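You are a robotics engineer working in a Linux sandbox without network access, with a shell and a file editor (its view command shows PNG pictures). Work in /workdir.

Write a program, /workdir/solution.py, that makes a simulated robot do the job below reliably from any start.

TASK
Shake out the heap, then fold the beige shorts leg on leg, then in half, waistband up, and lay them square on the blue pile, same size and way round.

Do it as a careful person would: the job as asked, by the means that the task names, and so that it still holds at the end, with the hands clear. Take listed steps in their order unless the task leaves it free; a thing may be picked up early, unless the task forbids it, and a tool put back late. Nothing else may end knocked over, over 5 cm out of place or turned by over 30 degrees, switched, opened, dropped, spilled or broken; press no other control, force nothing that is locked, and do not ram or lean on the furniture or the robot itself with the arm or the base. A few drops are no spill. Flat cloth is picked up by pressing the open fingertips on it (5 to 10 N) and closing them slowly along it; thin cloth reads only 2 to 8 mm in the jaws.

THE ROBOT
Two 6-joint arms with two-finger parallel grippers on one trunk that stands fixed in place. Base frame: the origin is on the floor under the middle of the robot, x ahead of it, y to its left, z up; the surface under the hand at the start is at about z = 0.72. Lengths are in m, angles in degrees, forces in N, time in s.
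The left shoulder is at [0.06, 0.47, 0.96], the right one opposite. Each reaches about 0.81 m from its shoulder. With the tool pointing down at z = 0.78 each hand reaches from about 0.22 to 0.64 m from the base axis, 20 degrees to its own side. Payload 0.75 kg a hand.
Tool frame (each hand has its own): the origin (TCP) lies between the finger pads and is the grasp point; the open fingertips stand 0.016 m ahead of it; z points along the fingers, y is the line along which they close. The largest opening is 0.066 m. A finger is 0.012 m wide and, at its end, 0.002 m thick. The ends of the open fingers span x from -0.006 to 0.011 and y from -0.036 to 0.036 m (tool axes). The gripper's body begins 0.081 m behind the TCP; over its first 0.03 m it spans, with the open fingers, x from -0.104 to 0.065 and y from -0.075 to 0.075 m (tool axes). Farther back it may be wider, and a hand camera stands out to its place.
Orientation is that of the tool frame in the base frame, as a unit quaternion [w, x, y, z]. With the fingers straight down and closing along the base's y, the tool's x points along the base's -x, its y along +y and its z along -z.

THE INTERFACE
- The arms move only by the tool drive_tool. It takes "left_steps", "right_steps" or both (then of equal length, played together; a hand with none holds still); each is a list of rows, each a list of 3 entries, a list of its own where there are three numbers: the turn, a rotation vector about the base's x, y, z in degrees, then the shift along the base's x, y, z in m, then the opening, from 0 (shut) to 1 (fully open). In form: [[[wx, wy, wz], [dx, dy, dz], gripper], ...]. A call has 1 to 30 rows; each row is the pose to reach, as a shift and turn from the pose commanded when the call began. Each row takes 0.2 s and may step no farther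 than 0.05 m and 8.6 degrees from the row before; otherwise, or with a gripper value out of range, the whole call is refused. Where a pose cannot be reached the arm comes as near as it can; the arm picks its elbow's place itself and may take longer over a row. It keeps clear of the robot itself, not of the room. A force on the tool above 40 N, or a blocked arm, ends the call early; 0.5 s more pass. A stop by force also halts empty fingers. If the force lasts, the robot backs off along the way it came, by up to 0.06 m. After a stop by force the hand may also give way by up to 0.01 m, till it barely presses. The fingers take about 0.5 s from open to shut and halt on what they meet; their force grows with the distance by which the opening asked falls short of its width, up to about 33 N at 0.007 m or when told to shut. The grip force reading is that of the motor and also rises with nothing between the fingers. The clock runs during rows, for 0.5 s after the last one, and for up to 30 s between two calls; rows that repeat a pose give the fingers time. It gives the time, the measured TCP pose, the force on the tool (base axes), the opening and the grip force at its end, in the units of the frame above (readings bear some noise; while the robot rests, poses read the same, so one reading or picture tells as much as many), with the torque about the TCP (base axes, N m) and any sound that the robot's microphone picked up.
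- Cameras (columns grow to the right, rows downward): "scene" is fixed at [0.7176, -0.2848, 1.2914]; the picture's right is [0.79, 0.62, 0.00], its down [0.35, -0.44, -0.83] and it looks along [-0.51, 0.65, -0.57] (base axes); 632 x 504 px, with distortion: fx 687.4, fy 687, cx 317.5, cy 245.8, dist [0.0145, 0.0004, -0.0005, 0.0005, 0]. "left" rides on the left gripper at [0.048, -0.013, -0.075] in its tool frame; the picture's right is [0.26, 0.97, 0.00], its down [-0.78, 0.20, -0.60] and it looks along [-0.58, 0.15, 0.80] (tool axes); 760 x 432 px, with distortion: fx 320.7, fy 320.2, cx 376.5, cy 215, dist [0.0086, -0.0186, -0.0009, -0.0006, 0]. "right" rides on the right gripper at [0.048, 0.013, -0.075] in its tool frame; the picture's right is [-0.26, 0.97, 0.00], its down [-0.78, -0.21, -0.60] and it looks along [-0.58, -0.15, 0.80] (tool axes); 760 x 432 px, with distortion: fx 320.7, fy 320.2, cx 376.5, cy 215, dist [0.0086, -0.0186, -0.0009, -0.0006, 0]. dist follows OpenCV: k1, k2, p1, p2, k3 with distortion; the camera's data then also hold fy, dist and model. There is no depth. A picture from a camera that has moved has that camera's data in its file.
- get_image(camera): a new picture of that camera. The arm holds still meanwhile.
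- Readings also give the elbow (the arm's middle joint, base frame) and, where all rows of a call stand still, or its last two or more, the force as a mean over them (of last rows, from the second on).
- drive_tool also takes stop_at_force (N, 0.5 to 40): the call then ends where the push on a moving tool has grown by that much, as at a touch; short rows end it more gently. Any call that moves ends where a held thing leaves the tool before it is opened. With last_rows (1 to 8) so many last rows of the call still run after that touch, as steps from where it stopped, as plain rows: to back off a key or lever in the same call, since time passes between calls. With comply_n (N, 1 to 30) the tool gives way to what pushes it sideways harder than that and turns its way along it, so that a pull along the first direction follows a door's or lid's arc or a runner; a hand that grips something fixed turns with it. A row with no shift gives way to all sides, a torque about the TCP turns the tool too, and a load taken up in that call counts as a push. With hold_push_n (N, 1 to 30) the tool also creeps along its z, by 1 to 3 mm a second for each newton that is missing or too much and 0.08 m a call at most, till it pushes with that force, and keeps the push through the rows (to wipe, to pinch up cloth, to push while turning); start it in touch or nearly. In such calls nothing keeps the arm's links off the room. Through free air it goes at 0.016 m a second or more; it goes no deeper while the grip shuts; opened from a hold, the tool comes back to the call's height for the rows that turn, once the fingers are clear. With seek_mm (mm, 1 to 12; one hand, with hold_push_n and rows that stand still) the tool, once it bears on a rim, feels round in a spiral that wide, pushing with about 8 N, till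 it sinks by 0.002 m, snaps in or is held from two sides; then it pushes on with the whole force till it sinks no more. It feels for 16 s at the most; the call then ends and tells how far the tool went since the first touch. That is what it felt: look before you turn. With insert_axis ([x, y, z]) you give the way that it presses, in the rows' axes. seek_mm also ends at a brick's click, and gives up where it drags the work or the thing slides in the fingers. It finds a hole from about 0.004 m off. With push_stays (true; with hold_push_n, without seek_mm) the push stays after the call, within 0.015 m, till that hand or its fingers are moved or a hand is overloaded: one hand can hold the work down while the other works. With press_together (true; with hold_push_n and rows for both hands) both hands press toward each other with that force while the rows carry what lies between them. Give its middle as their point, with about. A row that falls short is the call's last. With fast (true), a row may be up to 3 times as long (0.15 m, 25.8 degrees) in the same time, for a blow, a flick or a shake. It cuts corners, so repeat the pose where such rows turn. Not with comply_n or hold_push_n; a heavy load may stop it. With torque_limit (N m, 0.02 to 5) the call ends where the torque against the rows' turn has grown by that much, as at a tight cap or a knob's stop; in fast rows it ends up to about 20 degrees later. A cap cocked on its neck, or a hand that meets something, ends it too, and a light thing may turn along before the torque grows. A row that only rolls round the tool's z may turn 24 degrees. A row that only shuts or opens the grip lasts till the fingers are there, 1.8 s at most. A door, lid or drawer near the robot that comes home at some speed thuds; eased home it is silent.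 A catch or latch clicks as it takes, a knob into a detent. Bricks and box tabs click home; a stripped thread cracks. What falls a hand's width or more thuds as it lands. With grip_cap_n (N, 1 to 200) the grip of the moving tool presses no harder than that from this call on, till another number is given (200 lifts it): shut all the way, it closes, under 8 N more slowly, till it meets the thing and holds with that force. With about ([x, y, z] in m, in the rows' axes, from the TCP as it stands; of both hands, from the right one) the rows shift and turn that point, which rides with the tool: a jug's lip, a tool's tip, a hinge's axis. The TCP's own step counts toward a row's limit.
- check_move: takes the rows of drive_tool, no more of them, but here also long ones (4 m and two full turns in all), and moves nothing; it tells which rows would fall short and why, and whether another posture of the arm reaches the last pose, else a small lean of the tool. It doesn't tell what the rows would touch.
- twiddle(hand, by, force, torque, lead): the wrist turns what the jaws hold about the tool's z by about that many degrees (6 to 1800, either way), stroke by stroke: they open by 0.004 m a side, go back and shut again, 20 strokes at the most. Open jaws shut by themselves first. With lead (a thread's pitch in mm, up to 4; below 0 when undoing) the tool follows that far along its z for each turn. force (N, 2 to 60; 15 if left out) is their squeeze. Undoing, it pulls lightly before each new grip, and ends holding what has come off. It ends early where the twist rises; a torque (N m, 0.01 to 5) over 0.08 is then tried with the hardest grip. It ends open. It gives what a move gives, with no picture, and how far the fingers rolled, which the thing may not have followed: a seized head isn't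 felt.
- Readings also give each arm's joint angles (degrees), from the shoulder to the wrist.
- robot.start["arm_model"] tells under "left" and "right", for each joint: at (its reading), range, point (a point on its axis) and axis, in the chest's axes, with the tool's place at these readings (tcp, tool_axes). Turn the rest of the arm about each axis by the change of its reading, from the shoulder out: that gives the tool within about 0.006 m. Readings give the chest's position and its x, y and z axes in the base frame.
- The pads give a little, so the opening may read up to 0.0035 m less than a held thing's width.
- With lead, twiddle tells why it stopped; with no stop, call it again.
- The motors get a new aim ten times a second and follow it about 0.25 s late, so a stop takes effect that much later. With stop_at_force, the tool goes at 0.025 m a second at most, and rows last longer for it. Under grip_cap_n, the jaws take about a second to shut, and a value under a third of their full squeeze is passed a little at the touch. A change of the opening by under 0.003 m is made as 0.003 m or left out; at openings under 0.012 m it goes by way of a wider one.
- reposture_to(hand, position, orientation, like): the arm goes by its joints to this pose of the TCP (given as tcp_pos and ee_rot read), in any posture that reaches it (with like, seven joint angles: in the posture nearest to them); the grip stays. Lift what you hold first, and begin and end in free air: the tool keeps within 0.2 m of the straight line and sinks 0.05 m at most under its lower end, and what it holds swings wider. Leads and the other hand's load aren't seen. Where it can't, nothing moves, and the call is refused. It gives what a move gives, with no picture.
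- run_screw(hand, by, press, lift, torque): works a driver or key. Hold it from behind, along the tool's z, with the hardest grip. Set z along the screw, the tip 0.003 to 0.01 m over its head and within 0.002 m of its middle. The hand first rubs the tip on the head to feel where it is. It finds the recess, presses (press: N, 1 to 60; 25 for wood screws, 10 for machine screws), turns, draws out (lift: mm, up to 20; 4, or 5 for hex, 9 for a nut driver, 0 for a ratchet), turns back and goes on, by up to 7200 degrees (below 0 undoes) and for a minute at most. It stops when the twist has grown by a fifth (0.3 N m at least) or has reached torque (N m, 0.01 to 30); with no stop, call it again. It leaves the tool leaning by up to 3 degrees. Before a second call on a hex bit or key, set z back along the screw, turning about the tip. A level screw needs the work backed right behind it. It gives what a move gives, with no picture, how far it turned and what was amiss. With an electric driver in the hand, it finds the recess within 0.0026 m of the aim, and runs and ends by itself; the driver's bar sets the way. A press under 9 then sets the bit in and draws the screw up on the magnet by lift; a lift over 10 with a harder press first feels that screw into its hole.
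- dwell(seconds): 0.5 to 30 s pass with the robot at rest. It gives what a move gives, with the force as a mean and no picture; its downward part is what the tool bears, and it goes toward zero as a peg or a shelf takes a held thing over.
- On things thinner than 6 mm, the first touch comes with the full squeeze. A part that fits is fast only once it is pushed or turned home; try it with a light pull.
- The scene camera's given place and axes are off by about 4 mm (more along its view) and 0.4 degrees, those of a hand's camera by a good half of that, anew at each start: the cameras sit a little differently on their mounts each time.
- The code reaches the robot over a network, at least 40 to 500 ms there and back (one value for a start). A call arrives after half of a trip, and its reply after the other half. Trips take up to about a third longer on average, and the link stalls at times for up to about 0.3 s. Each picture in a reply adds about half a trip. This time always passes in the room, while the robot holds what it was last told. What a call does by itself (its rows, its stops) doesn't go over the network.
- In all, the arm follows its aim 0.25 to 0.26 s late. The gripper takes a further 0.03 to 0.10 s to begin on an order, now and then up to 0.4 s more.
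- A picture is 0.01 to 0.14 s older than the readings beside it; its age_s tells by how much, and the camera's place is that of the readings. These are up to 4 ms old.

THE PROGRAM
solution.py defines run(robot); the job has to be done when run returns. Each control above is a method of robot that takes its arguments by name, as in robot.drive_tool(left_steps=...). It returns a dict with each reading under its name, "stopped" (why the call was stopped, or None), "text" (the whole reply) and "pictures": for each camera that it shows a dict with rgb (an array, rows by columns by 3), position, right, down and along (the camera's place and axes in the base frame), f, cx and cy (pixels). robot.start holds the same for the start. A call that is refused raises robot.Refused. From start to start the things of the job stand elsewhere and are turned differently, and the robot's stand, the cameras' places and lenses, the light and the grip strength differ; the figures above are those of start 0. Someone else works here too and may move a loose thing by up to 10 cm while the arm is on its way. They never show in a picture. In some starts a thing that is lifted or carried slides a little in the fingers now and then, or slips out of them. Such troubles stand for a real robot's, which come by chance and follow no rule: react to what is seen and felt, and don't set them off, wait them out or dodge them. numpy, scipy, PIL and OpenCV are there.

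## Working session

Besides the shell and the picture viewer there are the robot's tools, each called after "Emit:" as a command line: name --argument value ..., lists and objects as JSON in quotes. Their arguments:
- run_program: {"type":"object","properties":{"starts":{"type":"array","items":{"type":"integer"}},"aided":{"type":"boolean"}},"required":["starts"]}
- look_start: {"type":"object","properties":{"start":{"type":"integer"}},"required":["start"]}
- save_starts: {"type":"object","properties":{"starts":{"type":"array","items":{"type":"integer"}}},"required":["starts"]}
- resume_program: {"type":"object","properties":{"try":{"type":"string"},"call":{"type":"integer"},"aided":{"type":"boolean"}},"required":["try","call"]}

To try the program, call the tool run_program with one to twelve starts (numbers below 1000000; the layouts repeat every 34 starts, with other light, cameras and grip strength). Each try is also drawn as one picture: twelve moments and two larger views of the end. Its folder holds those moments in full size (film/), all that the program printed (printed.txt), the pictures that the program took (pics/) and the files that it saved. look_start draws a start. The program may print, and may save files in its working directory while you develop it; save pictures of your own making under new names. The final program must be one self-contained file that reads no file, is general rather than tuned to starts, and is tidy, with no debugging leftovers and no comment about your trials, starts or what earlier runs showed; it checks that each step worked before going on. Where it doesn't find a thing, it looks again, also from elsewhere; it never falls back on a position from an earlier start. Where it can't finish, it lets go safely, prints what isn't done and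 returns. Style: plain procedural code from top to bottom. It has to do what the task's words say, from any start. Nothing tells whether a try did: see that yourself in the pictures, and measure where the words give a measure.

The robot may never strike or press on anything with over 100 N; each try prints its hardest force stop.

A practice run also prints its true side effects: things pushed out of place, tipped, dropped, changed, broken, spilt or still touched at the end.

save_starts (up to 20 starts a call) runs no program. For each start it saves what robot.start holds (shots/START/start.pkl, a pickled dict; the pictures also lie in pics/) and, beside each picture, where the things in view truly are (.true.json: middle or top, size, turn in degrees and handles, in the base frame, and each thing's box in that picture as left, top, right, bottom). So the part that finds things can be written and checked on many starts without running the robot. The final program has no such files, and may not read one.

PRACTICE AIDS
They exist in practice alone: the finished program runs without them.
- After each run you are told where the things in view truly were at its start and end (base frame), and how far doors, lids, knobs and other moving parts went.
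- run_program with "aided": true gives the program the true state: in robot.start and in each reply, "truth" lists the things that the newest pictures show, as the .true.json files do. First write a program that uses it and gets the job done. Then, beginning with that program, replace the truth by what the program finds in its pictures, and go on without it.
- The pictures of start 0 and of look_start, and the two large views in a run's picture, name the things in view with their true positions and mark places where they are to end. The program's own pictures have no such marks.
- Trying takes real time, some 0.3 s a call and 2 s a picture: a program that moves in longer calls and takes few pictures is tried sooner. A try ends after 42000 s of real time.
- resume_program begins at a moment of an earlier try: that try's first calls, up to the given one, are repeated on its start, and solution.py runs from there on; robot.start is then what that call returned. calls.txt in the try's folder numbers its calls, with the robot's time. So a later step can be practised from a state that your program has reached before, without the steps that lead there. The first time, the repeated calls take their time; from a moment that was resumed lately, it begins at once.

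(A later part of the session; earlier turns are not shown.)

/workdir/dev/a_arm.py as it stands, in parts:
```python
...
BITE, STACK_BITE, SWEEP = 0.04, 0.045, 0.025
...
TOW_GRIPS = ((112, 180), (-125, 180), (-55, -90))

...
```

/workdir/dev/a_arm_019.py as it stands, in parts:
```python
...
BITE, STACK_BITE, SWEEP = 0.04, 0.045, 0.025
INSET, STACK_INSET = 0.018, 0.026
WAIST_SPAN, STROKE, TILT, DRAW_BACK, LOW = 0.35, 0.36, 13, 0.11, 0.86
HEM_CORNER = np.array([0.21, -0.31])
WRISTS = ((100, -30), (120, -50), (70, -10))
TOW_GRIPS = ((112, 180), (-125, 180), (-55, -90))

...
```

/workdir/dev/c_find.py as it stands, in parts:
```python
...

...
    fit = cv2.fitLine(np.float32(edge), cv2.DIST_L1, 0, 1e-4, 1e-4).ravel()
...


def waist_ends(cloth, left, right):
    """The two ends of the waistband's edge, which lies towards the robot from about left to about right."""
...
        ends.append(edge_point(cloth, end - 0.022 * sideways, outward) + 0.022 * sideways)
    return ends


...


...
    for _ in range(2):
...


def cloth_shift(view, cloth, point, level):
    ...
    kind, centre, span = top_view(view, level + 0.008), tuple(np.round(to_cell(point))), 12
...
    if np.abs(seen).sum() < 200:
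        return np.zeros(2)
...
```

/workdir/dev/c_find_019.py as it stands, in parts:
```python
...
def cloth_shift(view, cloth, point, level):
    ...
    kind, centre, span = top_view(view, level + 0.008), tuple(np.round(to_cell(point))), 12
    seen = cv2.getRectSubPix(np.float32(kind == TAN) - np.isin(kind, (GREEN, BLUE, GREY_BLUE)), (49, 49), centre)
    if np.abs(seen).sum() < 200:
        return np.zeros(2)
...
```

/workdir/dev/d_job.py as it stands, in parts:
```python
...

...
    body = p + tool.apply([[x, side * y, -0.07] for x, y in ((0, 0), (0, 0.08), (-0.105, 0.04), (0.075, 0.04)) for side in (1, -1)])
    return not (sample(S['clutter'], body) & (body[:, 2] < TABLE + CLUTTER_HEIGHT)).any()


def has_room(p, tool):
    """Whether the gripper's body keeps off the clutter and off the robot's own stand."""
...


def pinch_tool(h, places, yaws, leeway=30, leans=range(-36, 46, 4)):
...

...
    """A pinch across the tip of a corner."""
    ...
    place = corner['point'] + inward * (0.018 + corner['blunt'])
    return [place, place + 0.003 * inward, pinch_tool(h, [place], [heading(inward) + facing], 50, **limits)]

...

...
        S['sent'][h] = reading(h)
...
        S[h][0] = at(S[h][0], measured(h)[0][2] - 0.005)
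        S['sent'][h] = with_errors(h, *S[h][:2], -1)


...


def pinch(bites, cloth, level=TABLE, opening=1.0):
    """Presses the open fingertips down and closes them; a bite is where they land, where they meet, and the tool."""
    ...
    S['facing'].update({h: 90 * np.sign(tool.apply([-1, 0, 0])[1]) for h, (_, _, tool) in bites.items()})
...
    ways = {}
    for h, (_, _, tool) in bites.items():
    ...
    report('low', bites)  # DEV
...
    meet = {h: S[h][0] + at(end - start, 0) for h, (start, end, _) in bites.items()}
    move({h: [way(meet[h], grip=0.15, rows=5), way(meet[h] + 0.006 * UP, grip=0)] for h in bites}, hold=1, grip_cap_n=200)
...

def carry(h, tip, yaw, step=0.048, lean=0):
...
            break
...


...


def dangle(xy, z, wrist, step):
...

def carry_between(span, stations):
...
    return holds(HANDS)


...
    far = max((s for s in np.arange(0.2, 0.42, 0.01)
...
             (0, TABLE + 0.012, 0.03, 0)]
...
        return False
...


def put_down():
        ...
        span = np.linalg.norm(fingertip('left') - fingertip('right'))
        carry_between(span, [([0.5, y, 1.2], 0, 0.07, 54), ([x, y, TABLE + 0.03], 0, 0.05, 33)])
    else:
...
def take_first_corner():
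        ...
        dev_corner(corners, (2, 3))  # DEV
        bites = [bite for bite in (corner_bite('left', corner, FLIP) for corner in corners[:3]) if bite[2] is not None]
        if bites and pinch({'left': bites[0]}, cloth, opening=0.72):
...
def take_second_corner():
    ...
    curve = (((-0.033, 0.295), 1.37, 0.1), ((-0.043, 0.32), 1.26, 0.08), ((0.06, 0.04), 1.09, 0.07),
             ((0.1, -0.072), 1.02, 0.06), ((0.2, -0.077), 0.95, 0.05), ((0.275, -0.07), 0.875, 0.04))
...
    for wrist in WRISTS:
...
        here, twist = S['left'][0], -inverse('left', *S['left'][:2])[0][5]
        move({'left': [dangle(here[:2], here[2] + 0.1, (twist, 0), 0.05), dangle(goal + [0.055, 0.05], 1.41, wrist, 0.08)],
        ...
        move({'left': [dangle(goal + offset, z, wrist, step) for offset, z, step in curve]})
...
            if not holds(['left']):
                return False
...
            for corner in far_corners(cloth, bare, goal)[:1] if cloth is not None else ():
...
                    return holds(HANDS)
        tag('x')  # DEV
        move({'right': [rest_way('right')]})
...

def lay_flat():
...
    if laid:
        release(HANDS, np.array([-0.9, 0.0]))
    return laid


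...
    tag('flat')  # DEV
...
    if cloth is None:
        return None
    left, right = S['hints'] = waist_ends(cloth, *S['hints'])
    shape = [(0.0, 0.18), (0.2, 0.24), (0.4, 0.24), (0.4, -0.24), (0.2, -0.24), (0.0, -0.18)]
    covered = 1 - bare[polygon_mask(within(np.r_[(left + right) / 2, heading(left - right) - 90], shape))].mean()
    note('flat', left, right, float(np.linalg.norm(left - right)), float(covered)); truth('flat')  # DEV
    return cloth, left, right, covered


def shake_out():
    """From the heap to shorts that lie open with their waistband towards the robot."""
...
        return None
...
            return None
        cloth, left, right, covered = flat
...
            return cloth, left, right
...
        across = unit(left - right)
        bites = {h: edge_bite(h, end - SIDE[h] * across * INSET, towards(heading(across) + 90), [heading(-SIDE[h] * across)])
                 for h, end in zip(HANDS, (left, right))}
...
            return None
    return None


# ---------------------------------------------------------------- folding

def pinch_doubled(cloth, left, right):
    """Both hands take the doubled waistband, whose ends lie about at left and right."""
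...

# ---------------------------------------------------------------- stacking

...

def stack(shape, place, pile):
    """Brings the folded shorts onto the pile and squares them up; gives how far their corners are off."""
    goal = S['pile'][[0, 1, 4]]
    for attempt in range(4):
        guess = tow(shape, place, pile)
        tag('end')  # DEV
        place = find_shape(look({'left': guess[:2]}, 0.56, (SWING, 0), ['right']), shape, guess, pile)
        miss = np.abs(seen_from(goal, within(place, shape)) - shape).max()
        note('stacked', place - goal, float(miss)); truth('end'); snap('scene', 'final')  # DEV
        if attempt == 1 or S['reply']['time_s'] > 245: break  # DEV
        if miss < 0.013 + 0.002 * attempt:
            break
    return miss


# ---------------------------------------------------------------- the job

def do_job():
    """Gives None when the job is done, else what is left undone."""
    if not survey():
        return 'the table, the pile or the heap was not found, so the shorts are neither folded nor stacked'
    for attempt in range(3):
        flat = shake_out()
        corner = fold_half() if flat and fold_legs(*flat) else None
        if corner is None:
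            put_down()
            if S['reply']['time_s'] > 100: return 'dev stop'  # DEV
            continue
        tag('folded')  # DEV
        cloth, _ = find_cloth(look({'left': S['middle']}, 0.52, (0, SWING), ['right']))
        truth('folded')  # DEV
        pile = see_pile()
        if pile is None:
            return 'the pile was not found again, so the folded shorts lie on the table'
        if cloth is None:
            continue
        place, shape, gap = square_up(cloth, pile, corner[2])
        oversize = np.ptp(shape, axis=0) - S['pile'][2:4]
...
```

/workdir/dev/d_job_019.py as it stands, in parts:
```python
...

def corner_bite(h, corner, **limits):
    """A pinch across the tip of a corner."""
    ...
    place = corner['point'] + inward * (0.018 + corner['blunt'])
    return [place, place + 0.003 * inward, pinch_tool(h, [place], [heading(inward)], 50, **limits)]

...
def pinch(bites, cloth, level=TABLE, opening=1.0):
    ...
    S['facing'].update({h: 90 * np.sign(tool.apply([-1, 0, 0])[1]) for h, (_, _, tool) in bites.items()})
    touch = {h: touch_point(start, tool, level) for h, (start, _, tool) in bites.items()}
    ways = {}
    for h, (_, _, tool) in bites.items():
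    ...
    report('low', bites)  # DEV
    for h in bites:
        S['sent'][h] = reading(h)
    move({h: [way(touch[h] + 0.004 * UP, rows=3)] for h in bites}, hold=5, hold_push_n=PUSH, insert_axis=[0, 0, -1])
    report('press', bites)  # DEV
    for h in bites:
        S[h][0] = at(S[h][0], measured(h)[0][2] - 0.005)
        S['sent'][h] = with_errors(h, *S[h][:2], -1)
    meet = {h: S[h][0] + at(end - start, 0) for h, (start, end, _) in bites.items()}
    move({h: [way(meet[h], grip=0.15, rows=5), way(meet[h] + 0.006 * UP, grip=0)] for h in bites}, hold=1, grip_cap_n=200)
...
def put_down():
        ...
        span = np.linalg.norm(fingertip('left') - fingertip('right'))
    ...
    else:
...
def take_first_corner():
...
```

View /workdir/tmp/a.png

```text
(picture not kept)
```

```bash
cd /workdir/dev; cat > /tmp/ed1.py <<'EOF'
import sys; sys.path.insert(0,'/workdir/dev')
from edit import *
s=open('c_find_019.py').read()
s=swap(s,'waist_ends','''
def edge_line(cloth, a, b):
    """A place on the edge that runs about from a to b with the cloth on its left, headed along it."""
    outward = towards(heading(b - a) - 90)
    edge = np.array([edge_point(cloth, a + (b - a) * s, outward, CELL) for s in np.linspace(0.08, 0.92, 20)])
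    fit = cv2.fitLine(np.float32(edge), cv2.DIST_L1, 0, 1e-4, 1e-4).ravel()
    return np.r_[fit[2:], heading(fit[:2] * np.sign(fit[:2] @ (b - a)))]


def waist_ends(cloth, left, right):
    """The two ends of the waistband's edge, which lies towards the robot from about left to about right."""
    edge, ends = edge_line(cloth, left, right), []
    outward = towards(edge[2] - 90)
    for guess, sideways in ((left, -towards(edge[2])), (right, towards(edge[2]))):
        end = within(edge, (seen_from(edge, guess)[0], 0.024))
        end = edge_point(cloth, end, sideways, 0.006) + 0.024 * outward
        ends.append(edge_point(cloth, end - 0.022 * sideways, outward) + 0.022 * sideways)
    return ends


def inseams(cloth, point, down):
    """The left and the right leg's inner edge abreast of point; both are point itself where the legs touch."""
    offsets = np.arange(0.09, -0.09, -CELL)
    line = point + offsets[:, None] * towards(heading(down) + 90)
    gaps = np.flatnonzero(np.diff(np.r_[True, sample(cloth, line), True])).reshape(-1, 2) - [0, 1]
    gaps = [gap for gap in gaps if abs(offsets[gap].mean()) < 0.05]
    return line[max(gaps, key=np.ptp)] if gaps else np.array([point, point])


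def fold_corner(cloth, guess):
    """Where the second fold is to meet the first one, headed down the legs of the doubled shorts."""
    for _ in range(2):
        fold = edge_line(cloth, *within(guess, [(-0.25, 0), (0.06, 0)]))
        waist = edge_line(cloth, *within(guess, [(-RISE, 0.18), (-RISE, 0.04)]))
        guess = np.r_[within(fold, (seen_from(fold, waist[:2])[0] + S['pile'][2] + BEND, 0)), fold[2]]
    return guess
''')
s=rep(s,'''    seen = cv2.getRectSubPix(np.float32(kind == TAN) - np.isin(kind, (GREEN, BLUE, GREY_BLUE)), (49, 49), centre)
''','''    tan = (kind == TAN) & ~box_mask(S['fit']['board'], 0.012)
    seen = cv2.getRectSubPix(np.float32(tan) - np.isin(kind, (GREEN, BLUE, GREY_BLUE)), (49, 49), centre)
''')
open('c_find.py','w').write(s)

s=open('a_arm_019.py').read()
s=rep(s,'''INSET, STACK_INSET = 0.018, 0.026
WAIST_SPAN, STROKE, TILT, DRAW_BACK, LOW = 0.35, 0.36, 13, 0.11, 0.86
HEM_CORNER = np.array([0.21, -0.31])
WRISTS = ((100, -30), (120, -50), (70, -10))
''','''INSET, SKID, WIDEST_GAP = 0.018, 0.005, 0.032
WAIST_SPAN, STROKE, LIFT = 0.365, 0.3, 0.022
RISE, LEG, BEND = 0.278, 0.2, 0.004
DOUBLED = np.array([(-RISE, 0), (0, 0), (LEG, 0.04), (LEG, 0.305), (0, 0.28), (-RISE, 0.19)])
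WRISTS = ((100, -30), (160, -50), (20, -10))
''')
open('a_arm.py','w').write(s)

s=open('d_job_019.py').read()
s=swap(s,'has_room','''
def clears_clutter(p, tool):
    """Whether the gripper's body keeps off what else stands on the table."""
    body = p + tool.apply([[x, side * y, -0.07] for x, y in ((0, 0), (0, 0.08), (-0.105, 0.04), (0.075, 0.04)) for side in (1, -1)])
    return not (sample(S['clutter'], body) & (body[:, 2] < TABLE + CLUTTER_HEIGHT)).any()


def has_room(p, tool):
    """Whether the gripper's body keeps off the clutter and off the robot's own stand."""
    return (p - 0.07 * tool.apply(UP))[0] > NEAREST and clears_clutter(p, tool)
''')
s=rep(s,'''    touch = {h: touch_point(start, tool, level) for h, (start, _, tool) in bites.items()}
''','''    touch = {h: touch_point(start - SKID * towards(azimuth(h, start)), tool, level) for h, (start, _, tool) in bites.items()}
''')
s=rep(s,'''    for h in bites:
        S['sent'][h] = reading(h)
    move({h: [way(touch[h] + 0.004 * UP, rows=3)] for h in bites}, hold=5, hold_push_n=PUSH, insert_axis=[0, 0, -1])
    report('press', bites)  # DEV
    for h in bites:
        S[h][0] = at(S[h][0], measured(h)[0][2] - 0.005)
        S['sent'][h] = with_errors(h, *S[h][:2], -1)
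''','''    press(touch, PUSH)
''')
s=rep(s,'''def pinch(bites''','''def press(touch, force):
    """Sinks the fingertips of each hand onto its touch point till they push with this force."""
    for h in touch:
        S['sent'][h] = reading(h)
    move({h: [way(touch[h] + 0.004 * UP, rows=3)] for h in touch}, hold=5, hold_push_n=force, insert_axis=[0, 0, -1])
    report('press', touch)  # DEV
    for h in touch:
        S[h][0] = at(S[h][0], measured(h)[0][2] - 0.005)
        S['sent'][h] = with_errors(h, *S[h][:2], -1)


def wipe(h, start, end, tool):
    """Draws the cloth along the table with the shut fingertips."""
    touch = touch_point(start, tool, TABLE)
    move({h: [way(touch + 0.12 * UP, tool, 0.15, 0.11, by_joints=True), way(touch + 0.055 * UP), way(touch + 0.025 * UP)]})
    press({h: touch}, PUSH / 2)
    stop = S[h][0] + at(end - start, 0)
    move({h: [way(stop, step=0.012), way(rows=2), way(stop + 0.06 * UP, rows=2)]})


def pinch(bites''')
s=swap(s,'carry','''
def carry(h, tip, yaw, step=0.048, lean=0):
    """Waypoint that brings the fingertips to tip, or as far above it as the clutter asks for."""
    for rise in np.arange(0, 0.1, 0.01):
        p, tool = reach_pose(h, tip + rise * UP, yaw, lean)
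        if clears_clutter(p - 0.012 * UP, tool):
            break
    return way(p, tool, step=step)


def tool_yaw(h):
    """The yaw that the hand's tool would have if it stood upright, counted on from the arm's own heading."""
    _, _, z, w = (S[h][1] * DOWN.inv()).as_quat()
    return azimuth(h, S[h][0]) + wrap(2 * np.degrees(np.arctan2(z, w)) - azimuth(h, S[h][0]))
''')
s=swap(s,'fling','''
def fling(lane):
    """Shakes the shorts by their waistband, swings them out along the lane and draws them back to its start."""
    far = max((s for s in np.arange(0.2, 0.42, 0.01)
               if all(distance(h, within(lane, (s, SIDE[h] * WAIST_SPAN / 2))) < FARTHEST for h in HANDS)), default=0.2)
    track = [(far - STROKE, 1.31, 0.08, 57), (far, 1.27, STROKE / 2.9, 66), (far + 0.008, 1.265, 0.1, 66),
             (far + 0.008, 1.16, 0.12, 63), (far - 0.03, 1.06, 0.12, 54), (0.13, 0.86, 0.07, 27), (0.03, 0.77, 0.045, 0),
             (0, TABLE + 0.012, 0.03, 0)]
    stations = [(at(within(lane, (s, 0)), z), lane[2], step, lean) for s, z, step, lean in track]
    if not (carry_between(WAIST_SPAN - 0.05, [([0.36, lane[1], 1.0], 0, 0.06, 30)])
            and carry_between(WAIST_SPAN, stations[:1]) and shake(HANDS, 3)):
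        return False
    snap('scene', 'spread'); note('fling', lane, float(far))  # DEV
    return carry_between(WAIST_SPAN, stations[1:])
''')
s=swap(s,'carry_between','''
def carry_between(span, stations):
    """Carries an edge between the hands; a station is its middle, its yaw, the row length and the tools' lean."""
    move({h: [carry(h, middle + at(SIDE[h] * span / 2 * towards(yaw + 90), 0), yaw + S['facing'][h], step, lean)
              for middle, yaw, step, lean in stations] for h in HANDS})
    return holds(HANDS)
''')
s=swap(s,'peek','')
s=rep(s,"[([0.5, y, 1.2], 0, 0, 0.07, 54), ([x, y, TABLE + 0.03], 0, 0, 0.05, 33)]","[([0.5, y, 1.2], 0, 0.07, 54), ([x, y, TABLE + 0.03], 0, 0.05, 33)]")
s=rep(s,"def corner_bite(h, corner, **limits):","def corner_bite(h, corner, facing, **limits):")
s=rep(s,"[heading(inward)], 50","[heading(inward) + facing], 50")
s=rep(s,"corner_bite('left', corner)","corner_bite('left', corner, FLIP)")
s=rep(s,"    for wrist in WRISTS:\n","    for wrist in WRISTS:\n        wrist = wrist[0] - FLIP, wrist[1]\n")
a=s.index("        S['hints'], S['middle'], views = [fingertip('left')[:2]], goal + [0.1, 0.08], []"); b=s.index("        tag('x')  # DEV")
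s=s[:a]+'''        for offset, aim, height in peeling:
            move({'left': [dangle(goal + offset, 0.875, wrist, 0.04)]})
            S['hints'], S['middle'] = [fingertip('left')[:2]], goal + [0.1, 0.08]
            if not holds(['left']):
                return False
            tag('fan%d' % (100 * offset[1]))  # DEV
            cloth, bare = find_cloth(look({'right': goal + aim}, height))
            for corner in far_corners(cloth, bare, goal)[:1] if cloth is not None else ():
                if pinch({'right': corner_bite('right', corner, 0, leans=range(24, 46, 4))}, cloth, opening=0.72):
                    S['facing'] = {'left': 270 - FLIP, 'right': 90}
                    return holds(HANDS)
'''+s[b:]
s=rep(s,''', ((0.275, -0.07), 0.875, 0.04), ((0.285, 0.03), 0.87, 0.05))
''',''', ((0.275, -0.07), 0.875, 0.04))
    peeling = (((0.285, 0.03), (-0.01, -0.075), 0.4), ((0.25, 0.16), (0.02, -0.11), 0.43), ((0.16, 0.26), (0.02, -0.11), 0.43))
''')
s=swap(s,'lay_flat','''
def lay_flat():
    """Flings the shorts out between the pile and the clutter, and lets go."""
    board = box_corners(S['fit']['board'])[2]
    lane = np.array([max(0.31, S['near'] + 0.08), min(board[1] - 0.225, np.clip(S['room'][0] + 0.24, 0.07, 0.13)), 5])
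    laid = fling(lane)
    S['hints'], S['middle'] = [fingertip(h)[:2] + [-0.03, INSET * SIDE[h]] for h in HANDS], within(lane, (0.1, 0))
    if laid:
        release(HANDS, np.array([-0.9, 0.0]))
    return laid


def see_flat():
    """The shorts as they were laid out, the waistband's ends and how open they lie; None if they are not there."""
    tag('flat')  # DEV
    cloth, bare = find_cloth(look({h: S['middle'] + [-0.03, 0.13 * SIDE[h]] for h in HANDS}, 0.52))
    if cloth is None:
        return None
    left, right = S['hints'] = waist_ends(cloth, *S['hints'])
    shape = [(0.0, 0.18), (0.2, 0.24), (0.4, 0.24), (0.4, -0.24), (0.2, -0.24), (0.0, -0.18)]
    covered = 1 - bare[polygon_mask(within(np.r_[(left + right) / 2, heading(left - right) - 90], shape))].mean()
    note('flat', left, right, float(np.linalg.norm(left - right)), float(covered)); truth('flat')  # DEV
    return cloth, left, right, covered
''')
s=swap(s,'shake_out','''
def shake_out():
    """From the heap to shorts that lie open with their waistband towards the robot."""
    if not (take_first_corner() and take_second_corner() and lay_flat()):
        return None
    for least_waist, least_cover in ((0.37, 1.0), (0.355, 0.85), (0.34, 0.75), (0.34, 0.75)):
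        flat = see_flat()
        if flat is None or flat[3] < 0.5:
            return None
        cloth, left, right, covered = flat
        if covered > least_cover and least_waist < np.linalg.norm(left - right) < 0.42:
            return cloth, left, right
        if S['reply']['time_s'] > 118: return cloth, left, right  # DEV
        across = unit(left - right)
        bites = {h: edge_bite(h, end - SIDE[h] * across * INSET, towards(heading(across) + 90), [heading(-SIDE[h] * across)])
                 for h, end in zip(HANDS, (left, right))}
        if pinch(bites, cloth) and not lay_flat():
            return None
    return None
''')
open('d_job.py','w').write(s)
EOF
python3 /tmp/ed1.py; cp d_job.py /tmp/d_job_step1.py; cat t_base.py; ls /workdir/shots/0 /workdir/shots/0/pics; python3 -c "
import json,glob
for f in glob.glob('/workdir/shots/6/pics/*.true.json'): print(f,str(json.load(open(f)))[:900])"
```

```text
import sys,time;sys.path.insert(0,'/workdir/dev')
from u import *
import os
for f in ('a_arm','b_see','c_find'):
    if os.path.exists(f'/workdir/dev/{f}.py'): exec(compile(open(f'/workdir/dev/{f}.py').read(),f'/workdir/dev/{f}.py','exec'))
def note(*a): pass
np.set_printoptions(precision=2,suppress=True,linewidth=220,legacy='1.25')
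def V(e):
    S['reply']=e['reply']; v=make_view(e['h'],load(e['file'])); v['tag']=e['tag']; v['truth']=e['truth']; return v
def setup(run,s,fresh=False):
    L=runlog(run,s); f=f'/workdir/tmp/fit_{run}_{s}.pkl'
    if os.path.exists(f) and not fresh: S['fit']=pickle.load(open(f,'rb')); return L
    W=[V(e) for e in L if e['tag'] in('start','survey')]; t=time.time()
    S['fit']={'table':guess_table(W),'scene':np.zeros(6),'left':np.zeros(12),'right':np.zeros(12)}; t0=S['fit']['table'].copy()
    calibrate(W,(0.15,0.08,0.04)); S['fit']['board']=b0=guess_board(W,fit_box(find_pile(W))); calibrate(W,(0.04,0.02))
    b=[e for e in L if e['tag']=='survey'][-1]['truth'].get('pile board'); B=S['fit']['board']
    if b: print(s,'%.1fs'%(time.time()-t),'table',S['fit']['table'].round(3),'init',((t0-S['fit']['table'])[:4]*1000).round(),'board0',((b0[:2]-b['centre'][:2])*1000).round(),'err',((B[:2]-b['centre'][:2])*1000).round(),(B[2:4]*1000).round(),round((B[4]-b['yaw']+45)%90-45,1))
    pickle.dump(S['fit'],open(f,'wb')); return L
def pic(im,x0,x1,y0,y1,k=2):
    a,b=np.round(to_cell([[x0,y0],[x1,y1]])).astype(int); a=np.maximum(a,0)
    return np.ascontiguousarray(im[a[1]*k:b[1]*k,a[0]*k:b[0]*k].transpose(1,0,2)[::-1,::-1,::-1])
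def rgbmap(W,z,k=2):
    rows,cols=np.mgrid[0:MAP_SHAPE[0]*k,0:MAP_SHAPE[1]*k]/k; P=np.dstack([to_table(np.dstack([cols,rows])),np.full(rows.shape,z)]).astype(np.float32); out=np.zeros(P.shape,np.uint8)
    for v in W[::-1]:
        uv=project(v,P).astype(np.float32); m=cv2.remap(v['kind'],uv,None,0,borderValue=HIDDEN); m=(m!=HIDDEN)&((m!=0)|(out.sum(2)==0)); out[m]=cv2.remap(v['rgb'],uv,None,1)[m]
    return out
def cp(p,k=2): return tuple(np.round(to_cell(p)*k).astype(int).tolist())
def poly(im,P,col,k=2,closed=True): cv2.polylines(im,[np.int32(np.round(to_cell(P)*k))],closed,col,1)
/workdir/shots/0:
pics
start.pkl

/workdir/shots/0/pics:
000_left.json
000_left.png
000_left.true.json
000_right.json
000_right.png
000_right.true.json
000_scene.json
000_scene.png
000_scene.true.json
/workdir/shots/6/pics/000_scene.true.json {'time_s': 0.0, 'things': [{'name': 'beige shorts', 'centre': [0.411, 0.189, 0.753], 'corners': [[0.33, 0.313, 0.723], [0.357, 0.084, 0.721], [0.504, 0.115, 0.754], [0.449, 0.338, 0.722]], 'top_z': 0.835, 'own_corners': [[0.457, 0.179, 0.721], [0.448, 0.309, 0.721], [0.343, 0.307, 0.726], [0.318, 0.159, 0.722]], 'lies_open': 0.18, 'neck': [0.391, 0.265, 0.721], 'box': [129, 301, 362, 499]}, {'name': 'work basket', 'centre': [0.573, -0.131, 0.765], 'size': [0.29, 0.22, 0.09], 'yaw': -9.0, 'tilt': 0, 'foot_top_z': [0.72, 0.81], 'box': [291, 191, 502, 343]}, {'name': 'folded blue shorts', 'centre': [0.401, 0.631, 0.752], 'size': [0.317, 0.278, 0.016], 'yaw': -74.0, 'tilt': 0, 'foot_top_z': [0.744, 0.76]}, {'name': 'pile board', 'centre': [0.403, 0.637, 0.724], 'size': [0.34, 0.31, 0.008], 'yaw': -75.0, 'tilt': 0, 'foot_top_z': [0.72, 0.728]}, {'name': 'folded blue shorts', 'centre': [0.404,
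/workdir/shots/6/pics/000_right.true.json {'time_s': 0.0, 'things': [{'name': 'beige shorts', 'centre': [0.411, 0.189, 0.753], 'corners': [[0.33, 0.313, 0.723], [0.357, 0.084, 0.721], [0.504, 0.115, 0.754], [0.449, 0.338, 0.722]], 'top_z': 0.835, 'own_corners': [[0.457, 0.179, 0.721], [0.448, 0.309, 0.721], [0.343, 0.307, 0.726], [0.318, 0.159, 0.722]], 'lies_open': 0.18, 'neck': [0.391, 0.265, 0.721], 'box': [499, -22, 775, 139]}, {'name': 'work basket', 'centre': [0.573, -0.131, 0.765], 'size': [0.29, 0.22, 0.09], 'yaw': -9.0, 'tilt': 0, 'foot_top_z': [0.72, 0.81], 'box': [213, 165, 459, 410]}, {'name': 'folded blue shorts', 'centre': [0.401, 0.631, 0.752], 'size': [0.317, 0.278, 0.016], 'yaw': -74.0, 'tilt': 0, 'foot_top_z': [0.744, 0.76]}, {'name': 'pile board', 'centre': [0.403, 0.637, 0.724], 'size': [0.34, 0.31, 0.008], 'yaw': -75.0, 'tilt': 0, 'foot_top_z': [0.72, 0.728]}, {'name': 'folded blue shorts', 'centre': [0.404,
/workdir/shots/6/pics/000_left.true.json {'time_s': 0.0, 'things': [{'name': 'beige shorts', 'centre': [0.411, 0.189, 0.753], 'corners': [[0.33, 0.313, 0.723], [0.357, 0.084, 0.721], [0.504, 0.115, 0.754], [0.449, 0.338, 0.722]], 'top_z': 0.835, 'own_corners': [[0.457, 0.179, 0.721], [0.448, 0.309, 0.721], [0.343, 0.307, 0.726], [0.318, 0.159, 0.722]], 'lies_open': 0.18, 'neck': [0.391, 0.265, 0.721], 'box': [36, -23, 367, 185]}, {'name': 'work basket', 'centre': [0.573, -0.131, 0.765], 'size': [0.29, 0.22, 0.09], 'yaw': -9.0, 'tilt': 0, 'foot_top_z': [0.72, 0.81], 'box': [-24, 32, 38, 147]}, {'name': 'folded blue shorts', 'centre': [0.401, 0.631, 0.752], 'size': [0.317, 0.278, 0.016], 'yaw': -74.0, 'tilt': 0, 'foot_top_z': [0.744, 0.76], 'box': [473, 66, 774, 289]}, {'name': 'pile board', 'centre': [0.403, 0.637, 0.724], 'size': [0.34, 0.31, 0.008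], 'yaw': -75.0, 'tilt': 0, 'foot_top_z': [0.72, 0.728], 'box': [445, 38, 775, 28
```

```bash
cd /workdir/dev; cat > /tmp/ed2.py <<'EOF'
import sys; sys.path.insert(0,'/workdir/dev')
from edit import *
s=open('/tmp/d_job_step1.py').read()
a=s.index('def pinch_doubled'); b=s.index('# ---------------------------------------------------------------- stacking')
s=s[:a]+'''def free_table():
    """How far each cell lies from the table's edge, the board and the clutter."""
    return depth_in(box_mask(S['fit']['table']) & ~S['clutter'] & ~box_mask(S['fit']['board']))


def doubled_place():
    """Where the doubled shorts are to lie so that both hands reach their fold line."""
    room = free_table()

    def cost(place):
        inner, outer, waist = within(place, [(0, 0), (0, 0.29), (BITE - RISE, 0)])
        margins = np.r_[sample(room, within(place, [(-0.3, 0), (-0.3, 0.1), (-RISE, 0.19), (0.06, -0.01), (0.02, 0.3)])),
                        outer[0] - NEAREST - 0.01, 0.68 - distance('right', outer), 0.73 - distance('right', waist),
                        0.6 - distance('left', inner)]
        return np.exp(-margins / 0.02).sum() + abs(place[2] - 95) / 50

    return min((np.array([x, y, turn]) for x in np.arange(0.51, 0.63, 0.01) for y in np.arange(0.04, 0.36, 0.015)
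                for turn in range(75, 126, 5)), key=cost)


def folded_place():
    """Where the corner between both folds is to lie so that the shorts trail from there square onto the pile."""
    room, goal, final = free_table(), box_corners(S['pile'])[1], S['pile'][4]

    def cost(place):
        length = np.linalg.norm(goal - place[:2])
        steer = 0.25 * (final - place[2]) / length
        astray = wrap(heading(goal - place[:2]) - (final + place[2]) / 2 - 138 - steer)
        far_left, far_right, near_right = within(place, [(LAY[0][0], -0.04), (LAY[0][0], -0.24), (0, -0.24)])
        margins = np.r_[sample(room, within(place, [(0, 0), (0.14, 0), (0.34, 0), (0.34, -0.2), (0.26, -0.31), (0, -0.3)])),
                        near_right[0] - NEAREST, 0.8 - distance('left', far_left), 0.8 - distance('right', far_right)]
        return np.exp(-margins / 0.02).sum() + (steer / 25) ** 2 + (astray / 12) ** 2 + length

    return min((np.array([x, y, turn]) for x in np.arange(0.28, 0.52, 0.015) for y in np.arange(0.04, 0.46, 0.015)
                for turn in range(-45, 11, 5)), key=cost)


def hang_and_lay(span, lane, direction, lean):
    """Lifts the line between the hands till both halves hang from it, then lays them down along the lane to its start."""
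    tips = [fingertip(h)[:2] for h in HANDS]
    here = np.r_[np.mean(tips, 0), heading(tips[0] - tips[1]) - 90]
    S['facing'] = {h: tool_yaw(h) - here[2] for h in HANDS}
    turning = np.linspace(here, np.r_[within(lane, (-0.2 * direction, 0)), lane[2]], 4)
    if not (carry_between(span, [(at(here, 0.95), here[2], 0.05, 0)] + [(at(p, 1.17), p[2], 0.07, 0) for p in turning])
            and shake(HANDS, 2)):
        return False
    snap('scene', 'line'); report('hung'); note('span', float(span), float(np.linalg.norm(fingertip('left') - fingertip('right'))))  # DEV
    return carry_between(span, [(at(within(lane, (-direction * s, 0)), z), lane[2], step, lean) for s, z, step in LAY])


def take_inseams(hem, down):
    """The left hand pinches both legs together as near their hems as it reaches; gives how near, or None."""
    for attempt in range(3):
        tag('gap%d' % attempt)  # DEV
        cloth, _ = find_cloth(look({'left': hem - 0.08 * down}, 0.36 + 0.02 * attempt))
        if cloth is None:
            continue
        hem = edge_point(cloth, hem, down, 0.07)
        for rest in np.arange(0.035, LEG, 0.015):
            left, right = inseams(cloth, hem - rest * down, down)
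            middle, tool = (left + right) / 2, pinch_tool('left', [left, right], [heading(down)], 10)
            if tool is not None and (np.linalg.norm(left - right) < WIDEST_GAP or attempt < WIPES):
                break
        note('inseams', hem, float(rest), left, right, float(np.linalg.norm(left - right)))  # DEV
        if tool is not None and np.linalg.norm(left - right) > WIDEST_GAP:
            wipe('left', left + 0.02 * unit(left - right), right + 0.02 * unit(left - right), tool)
        elif pinch({'left': [middle, middle - 0.002 * down, tool]}, cloth):
            return rest
    return None


def fold_legs(cloth, left, right):
    """Takes the shorts up by their centre line, so that leg falls on leg, and lays them down; gives where."""
    down = towards(heading(left - right) - 90)
    waist = edge_point(cloth, (left + right) / 2, -down)
    hem = edge_point(cloth, waist + (RISE + LEG) * down, down, 0.07)
    note('centre', waist, hem, float((hem - waist) @ down))  # DEV
    if not pinch({'right': edge_bite('right', waist, -down, [heading(down) + 90], leeway=10, leans=range(24, 46, 4))}, cloth):
        return None
    drawn = waist + (NEAREST + 0.005 - waist[0]) * down
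    move({'right': [carry('right', at(drawn, TABLE + PULL), heading(down) + 90, 0.03, 30)]})
    rest = take_inseams(hem - 0.07 * down, down)
    if rest is None or not holds(HANDS):
        return None
    span, place = (hem - waist) @ down - rest - BITE, doubled_place()
    if not hang_and_lay(span + SLACK, np.r_[within(place, (BITE - RISE + span / 2, 0)), place[2] - 90], 1, 0):
        return None
    report('laid'); note('place', place)  # DEV
    S['hints'], S['middle'] = [within(place, DOUBLED[5])], within(place, (-0.06, 0.14))
    release(HANDS, towards(place[2] - 90), 0.004)
    return place


def take_fold_line(place):
    """The hands pinch both ends of the line that halves the doubled shorts."""
    for attempt in range(3):
        tag('doubled')  # DEV
        cloth, _ = find_cloth(look({'left': within(place, (-0.04, 0.12))}, 0.52 + 0.02 * attempt, (SWING, 0), ['right']))
        if cloth is None:
            continue
        place = fold_corner(cloth, place)
        across = towards(place[2] + 90)
        inner, outer = edge_point(cloth, place[:2], -across), edge_point(cloth, within(place, DOUBLED[4]), across)
        note('doubled', place, seen_from(place, [inner, outer]), 'true', seen_from(place, np.array(dev_corners())[:, :2]))  # DEV
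        bites = {'left': edge_bite('left', inner, -across, [place[2] - 180], leeway=10),
                 'right': edge_bite('right', outer, across, [place[2]], STACK_BITE, leans=range(24, 46, 4))}
        if RIDGE:  # DEV
            bites['left'] = [inner + 0.018 * across, inner + 0.02 * across, pinch_tool('left', [inner + 0.018 * across], [place[2] - 90], 10)]  # DEV
        if pinch(bites, cloth):
            return True
    return False


def fold_half(place):
    """Takes the doubled shorts up by their fold line and lays them down with the waistband on top; gives where."""
    if not take_fold_line(place):
        return None
    span, place = np.linalg.norm(fingertip('left') - fingertip('right')), folded_place()
    if not hang_and_lay(span + SLACK / 2, np.r_[within(place, (0, -0.14)), place[2]], -1, 33):
        return None
    report('over'); note('place', place)  # DEV
    S['hints'], S['middle'] = [within(place, (RISE, -0.18))], within(place, (0.13, -0.14))
    release(['right'], towards(place[2] - 120), 0.004)
    return place


'''+s[b:]
s=swap(s,'tow','''
def tow(shape, place, pile, side):
    """Draws the folded shorts onto the pile by what the left hand holds, steering by the right hand's camera."""
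    goal, slope = S['pile'][[0, 1, 4]], depth_in(box_mask(S['pile']))
    yaw = tool_yaw('left') - place[2]
    tag('carry')  # DEV
    for rows in (14, 20, 20) if sample(pile, place) else (9, 10, 13, 20, 20):
        lead = fingertip('left')[:2]
        track, miss = tow_path(lead, place, goal)
        if np.linalg.norm(track[-1, :2] - lead) < 0.005 or not holds(['left']):
            break
        stops = track[rows:0:-max(1, int(0.035 / np.linalg.norm(track[1, :2] - lead)))][::-1]
        heights = TABLE + np.interp(sample(slope, stops), (-0.12, -0.06), (0.035, PILE_HEIGHT + LIFT))
        move({'left': [carry('left', at(stop, z), yaw + stop[2]) for stop, z in zip(stops, heights)]})
        guess = np.r_[within(np.r_[fingertip('left')[:2], stops[-1, 2]], -seen_from(place, lead)), stops[-1, 2]]
        place = find_shape([watch(guess[:2])], shape, guess, pile)
        note('towed', float(miss), 'aim', stops[-1], 'hand', fingertip('left'), 'guess', guess, 'seen', place, 'grip', seen_from(place, fingertip('left')[:2]))  # DEV
    move({'left': [carry('left', at(fingertip('left'), TABLE + PILE_HEIGHT + 0.014), yaw + place[2], 0.02)]})
    release(['left'], towards(place[2] + side))
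    return place
''')
s=swap(s,'stack','''
def stack(shape, place, pile):
    """Brings the folded shorts onto the pile and squares them up; gives how far their corners are off."""
    goal, side = S['pile'][[0, 1, 4]], 120
    if RIDGE: side = 165  # DEV
    for attempt in range(4):
        guess = tow(shape, place, pile, side) if holds(['left']) else place
        tag('end')  # DEV
        place = find_shape(look({'left': guess[:2]}, 0.56, (SWING, 0), ['right']), shape, guess, pile)
        miss = np.abs(seen_from(goal, within(place, shape)) - shape).max()
        note('stacked', place - goal, float(miss)); truth('end'); snap('scene', 'final')  # DEV
        if attempt == 1 or S['reply']['time_s'] > 215: break  # DEV
        if miss < 0.013 + 0.002 * attempt or attempt == 3:
            break
        cloth = polygon_mask(within(place, shape))
        bite, side = min(((tow_bite(cloth, place, *grip), grip[1]) for grip in TOW_GRIPS),
                         key=lambda choice: tow_path(choice[0][1], place, goal)[1] + (choice[0][2] is None))
        pinch({'left': bite}, cloth, TABLE + PILE_HEIGHT * sample(pile, bite[1]))
    return miss
''')
a=s.index("        flat = shake_out()\n"); b=s.index("        place, shape, gap = square_up")
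s=s[:a]+'''        flat = shake_out()
        doubled = fold_legs(*flat) if flat else None
        pile = see_pile() if doubled is not None else None
        corner = fold_half(doubled) if pile is not None else None
        tag('folded')  # DEV
        cloth = find_cloth(look({'right': S['middle']}, 0.5))[0] if corner is not None else None
        truth('folded')  # DEV
        if cloth is None:
            put_down()
            if S['reply']['time_s'] > 100: return 'dev stop'  # DEV
            continue
'''+s[b:]
open('d_job.py','w').write(s)
s=open('a_arm.py').read()
if 'LAY =' not in s:
    s=rep(s,'WRISTS = (','LAY = ((0.38, 1.09, 0.06), (0.37, 1.04, 0.025), (0.32, 0.98, 0.045), (0.14, 0.795, 0.045), (0, TABLE + 0.028, 0.04))\nWRISTS = (')
    s=rep(s,'INSET, SKID, WIDEST_GAP = 0.018, 0.005, 0.032','INSET, SKID, SLACK, WIDEST_GAP = 0.018, 0.005, 0.02, 0.032')
open('a_arm.py','w').write(s)
s=open('mock.py').read()
if "t=='legs'" in s:
    a=s.index("        if t=='legs'"); b=s.index("        m=g['polygon_mask']")
    s=s[:a]+'''        D=g['DOUBLED']; F=np.r_[D[1:],(D*[1,-1])[:0:-1]]
        if t=='flat': a,b=S['hints']; g['FP']=np.r_[(a+b)/2,g['heading'](a-b)-90]; P=g['within'](g['FP'],F+[.278,0])
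        if t=='gap0': P=g['within'](g['FP'],F+[.19,0])
        if t in('gap1','gap2'): F[1,1]=-.035; P=g['within'](g['FP'],F+[.19,0])
        if t=='doubled': P=g['within'](g['doubled_place'](),D)
        if t=='folded': P=g['within'](g['folded_place'](),[[0,0],[.275,0],[.275,-.18],[.21,-.2],[.21,-.31],[0,-.27]])
'''+s[b:]
    s=s.replace("if t=='fan':","if t[:3]=='fan':").replace("(place|tow |stacked|fling)","(place|inseams|stacked|fling|span)")
open('mock.py','w').write(s)
EOF
python3 /tmp/ed2.py
cat > e16.py <<'EOF'
STARTS=[0,1,6,8,12,14,10,21,3,5,17,27]
def variant(v): return dict(FLIP=(180,0,0,180)[v%4],PULL=(0.13,0.13,0.06)[v%3],WIPES=(1,0,1)[v%3],RIDGE=v%2)
def dev_corners(): return TR['beige shorts']['own_corners']+[TR['beige shorts']['neck']] if 'beige shorts' in TR else np.zeros((4,3))
def dev_hang():
    t=snap('scene','hang')
    if t: c=np.array(t['own_corners']); note('hang W2az',round(heading(c[2]-c[3])),'H1',round(heading(c[0]-c[3])),'H2',round(heading(c[1]-c[3])))
EOF
./build.sh e16; cd ..; python3 dev/mock.py 0 6 21 5 2>&1 | tail -70
```

```text
[2|44.1]    corner * [0.614, -0.02] 51 round 6.2 runs [0.24, 0.24] span 0.185
[2|44.1]    corner * [0.374, 0.281] 81 round 2.2 runs [0.24, 0.178] span 0.35
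[2|44.1]    corner * [0.33, 0.06] 95 round 1.5 runs [0.24, 0.24] span 0.325
[2|61.3] fling [0.31, 0.117, 5.0] 0.28
[2|111.5] inseams [0.67, 0.15] 0.035 [0.632, 0.177] [0.638, 0.113] 0.064
[3|123.2] inseams [0.67, 0.15] 0.035 [0.637, 0.115] [0.638, 0.113] 0.002
[3|140.1] span 0.425 0.425
[3|144.9] place [0.56, 0.205, 100.0]
[3|172.5] span 0.224 0.224
[3|177.1] place [0.505, 0.385, -40.0]
[4|204.3] stacked [0.011, -0.012, -3.358] 0.022
[4|228.2] stacked [0.013, -0.018, -4.99] 0.033
[2|18.0]    corner * [0.302, 0.154] 90 round 0.6 runs [0.168, 0.164] span 0.0
[2|18.0]    corner * [0.436, 0.087] 90 round 0.7 runs [0.164, 0.166] span 0.0
[2|18.0]    corner * [0.369, 0.288] 90 round 1.1 runs [0.166, 0.164] span 0.0
[2|18.0]    corner * [0.502, 0.219] 90 round 0.9 runs [0.168, 0.164] span 0.0
[2|43.9]    corner * [0.616, 0.011] 53 round 5.7 runs [0.24, 0.24] span 0.184
[2|43.9]    corner * [0.376, 0.311] 81 round 2.2 runs [0.24, 0.178] span 0.348
[2|43.9]    corner * [0.33, 0.09] 95 round 1.2 runs [0.24, 0.24] span 0.325
[2|60.7] fling [0.31, 0.13, 5.0] 0.27
[3|113.5] inseams [0.669, 0.162] 0.035 [0.632, 0.187] [0.637, 0.127] 0.06
[3|123.6] inseams [0.671, 0.162] 0.035 [0.638, 0.127] [0.638, 0.127] 0.0
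[3|139.3] span 0.425 0.425
[3|144.1] place [0.53, 0.07, 75.0]
[4|172.1] span 0.219 0.219
[4|176.7] place [0.505, 0.445, -40.0]
[4|203.7] stacked [0.011, -0.012, -3.309] 0.022
[5|227.2] stacked [0.013, -0.018, -4.872] 0.032
[2|18.0]    corner * [0.508, 0.216] 90 round 0.3 runs [0.168, 0.164] span 0.0
[2|18.0]    corner * [0.373, 0.284] 90 round 0.9 runs [0.162, 0.168] span 0.0
[2|18.0]    corner * [0.441, 0.082] 90 round 1.1 runs [0.166, 0.164] span 0.0
[2|18.0]    corner * [0.307, 0.152] 90 round 1.3 runs [0.166, 0.164] span 0.0
[2|44.1]    corner * [0.614, -0.018] 51 round 6.2 runs [0.24, 0.24] span 0.185
[2|44.1]    corner * [0.374, 0.283] 81 round 2.2 runs [0.24, 0.178] span 0.35
[2|44.1]    corner * [0.33, 0.062] 95 round 1.5 runs [0.24, 0.24] span 0.325
[2|61.5] fling [0.31, 0.13, 5.0] 0.27
[3|114.3] inseams [0.669, 0.164] 0.125 [0.544, 0.166] [0.546, 0.138] 0.028
[3|129.8] span 0.335 0.335
[3|134.6] place [0.54, 0.25, 105.0]
[4|163.0] span 0.235 0.235
[4|167.6] place [0.505, 0.445, -40.0]
[4|195.4] stacked [0.012, -0.012, -3.248] 0.021
[5|219.7] stacked [0.011, -0.012, -4.074] 0.023
[2|18.2]    corner * [0.558, 0.016] 90 round 0.3 runs [0.168, 0.164] span 0.0
[2|18.2]    corner * [0.423, 0.084] 90 round 0.9 runs [0.162, 0.168] span 0.0
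[2|18.2]    corner * [0.491, -0.118] 90 round 1.1 runs [0.166, 0.164] span 0.0
[2|18.2]    corner * [0.357, -0.048] 90 round 1.3 runs [0.166, 0.164] span 0.0
[2|43.9]    corner * [0.616, -0.019] 53 round 5.7 runs [0.24, 0.24] span 0.184
[2|43.9]    corner * [0.376, 0.281] 81 round 2.2 runs [0.24, 0.178] span 0.348
[2|43.9]    corner * [0.33, 0.06] 95 round 1.2 runs [0.24, 0.24] span 0.325
[2|60.5] fling [0.31, 0.046, 5.0] 0.32
[3|112.1] inseams [0.67, 0.08] 0.08 [0.588, 0.094] [0.592, 0.05] 0.044
[3|122.8] inseams [0.67, 0.08] 0.05 [0.62, 0.076] [0.62, 0.076] 0.0
[3|138.5] span 0.41 0.41
[3|143.3] place [0.57, 0.16, 95.0]
[4|173.7] span 0.233 0.233
[4|178.3] place [0.385, 0.16, -5.0]
[4|206.8] stacked [0.012, -0.012, -3.286] 0.024
[5|230.3] stacked [0.017, -0.014, -3.953] 0.032
   compute 2.1 heap
Not done: the folded shorts lie 3 cm off the pile.
0 time 229 end
   compute 2.3 heap
Not done: the folded shorts lie 3 cm off the pile.
6 time 228 end
   compute 2.2 heap
21 time 220 end
   compute 2.2 heap
Not done: the folded shorts lie 3 cm off the pile.
5 time 231 end
```

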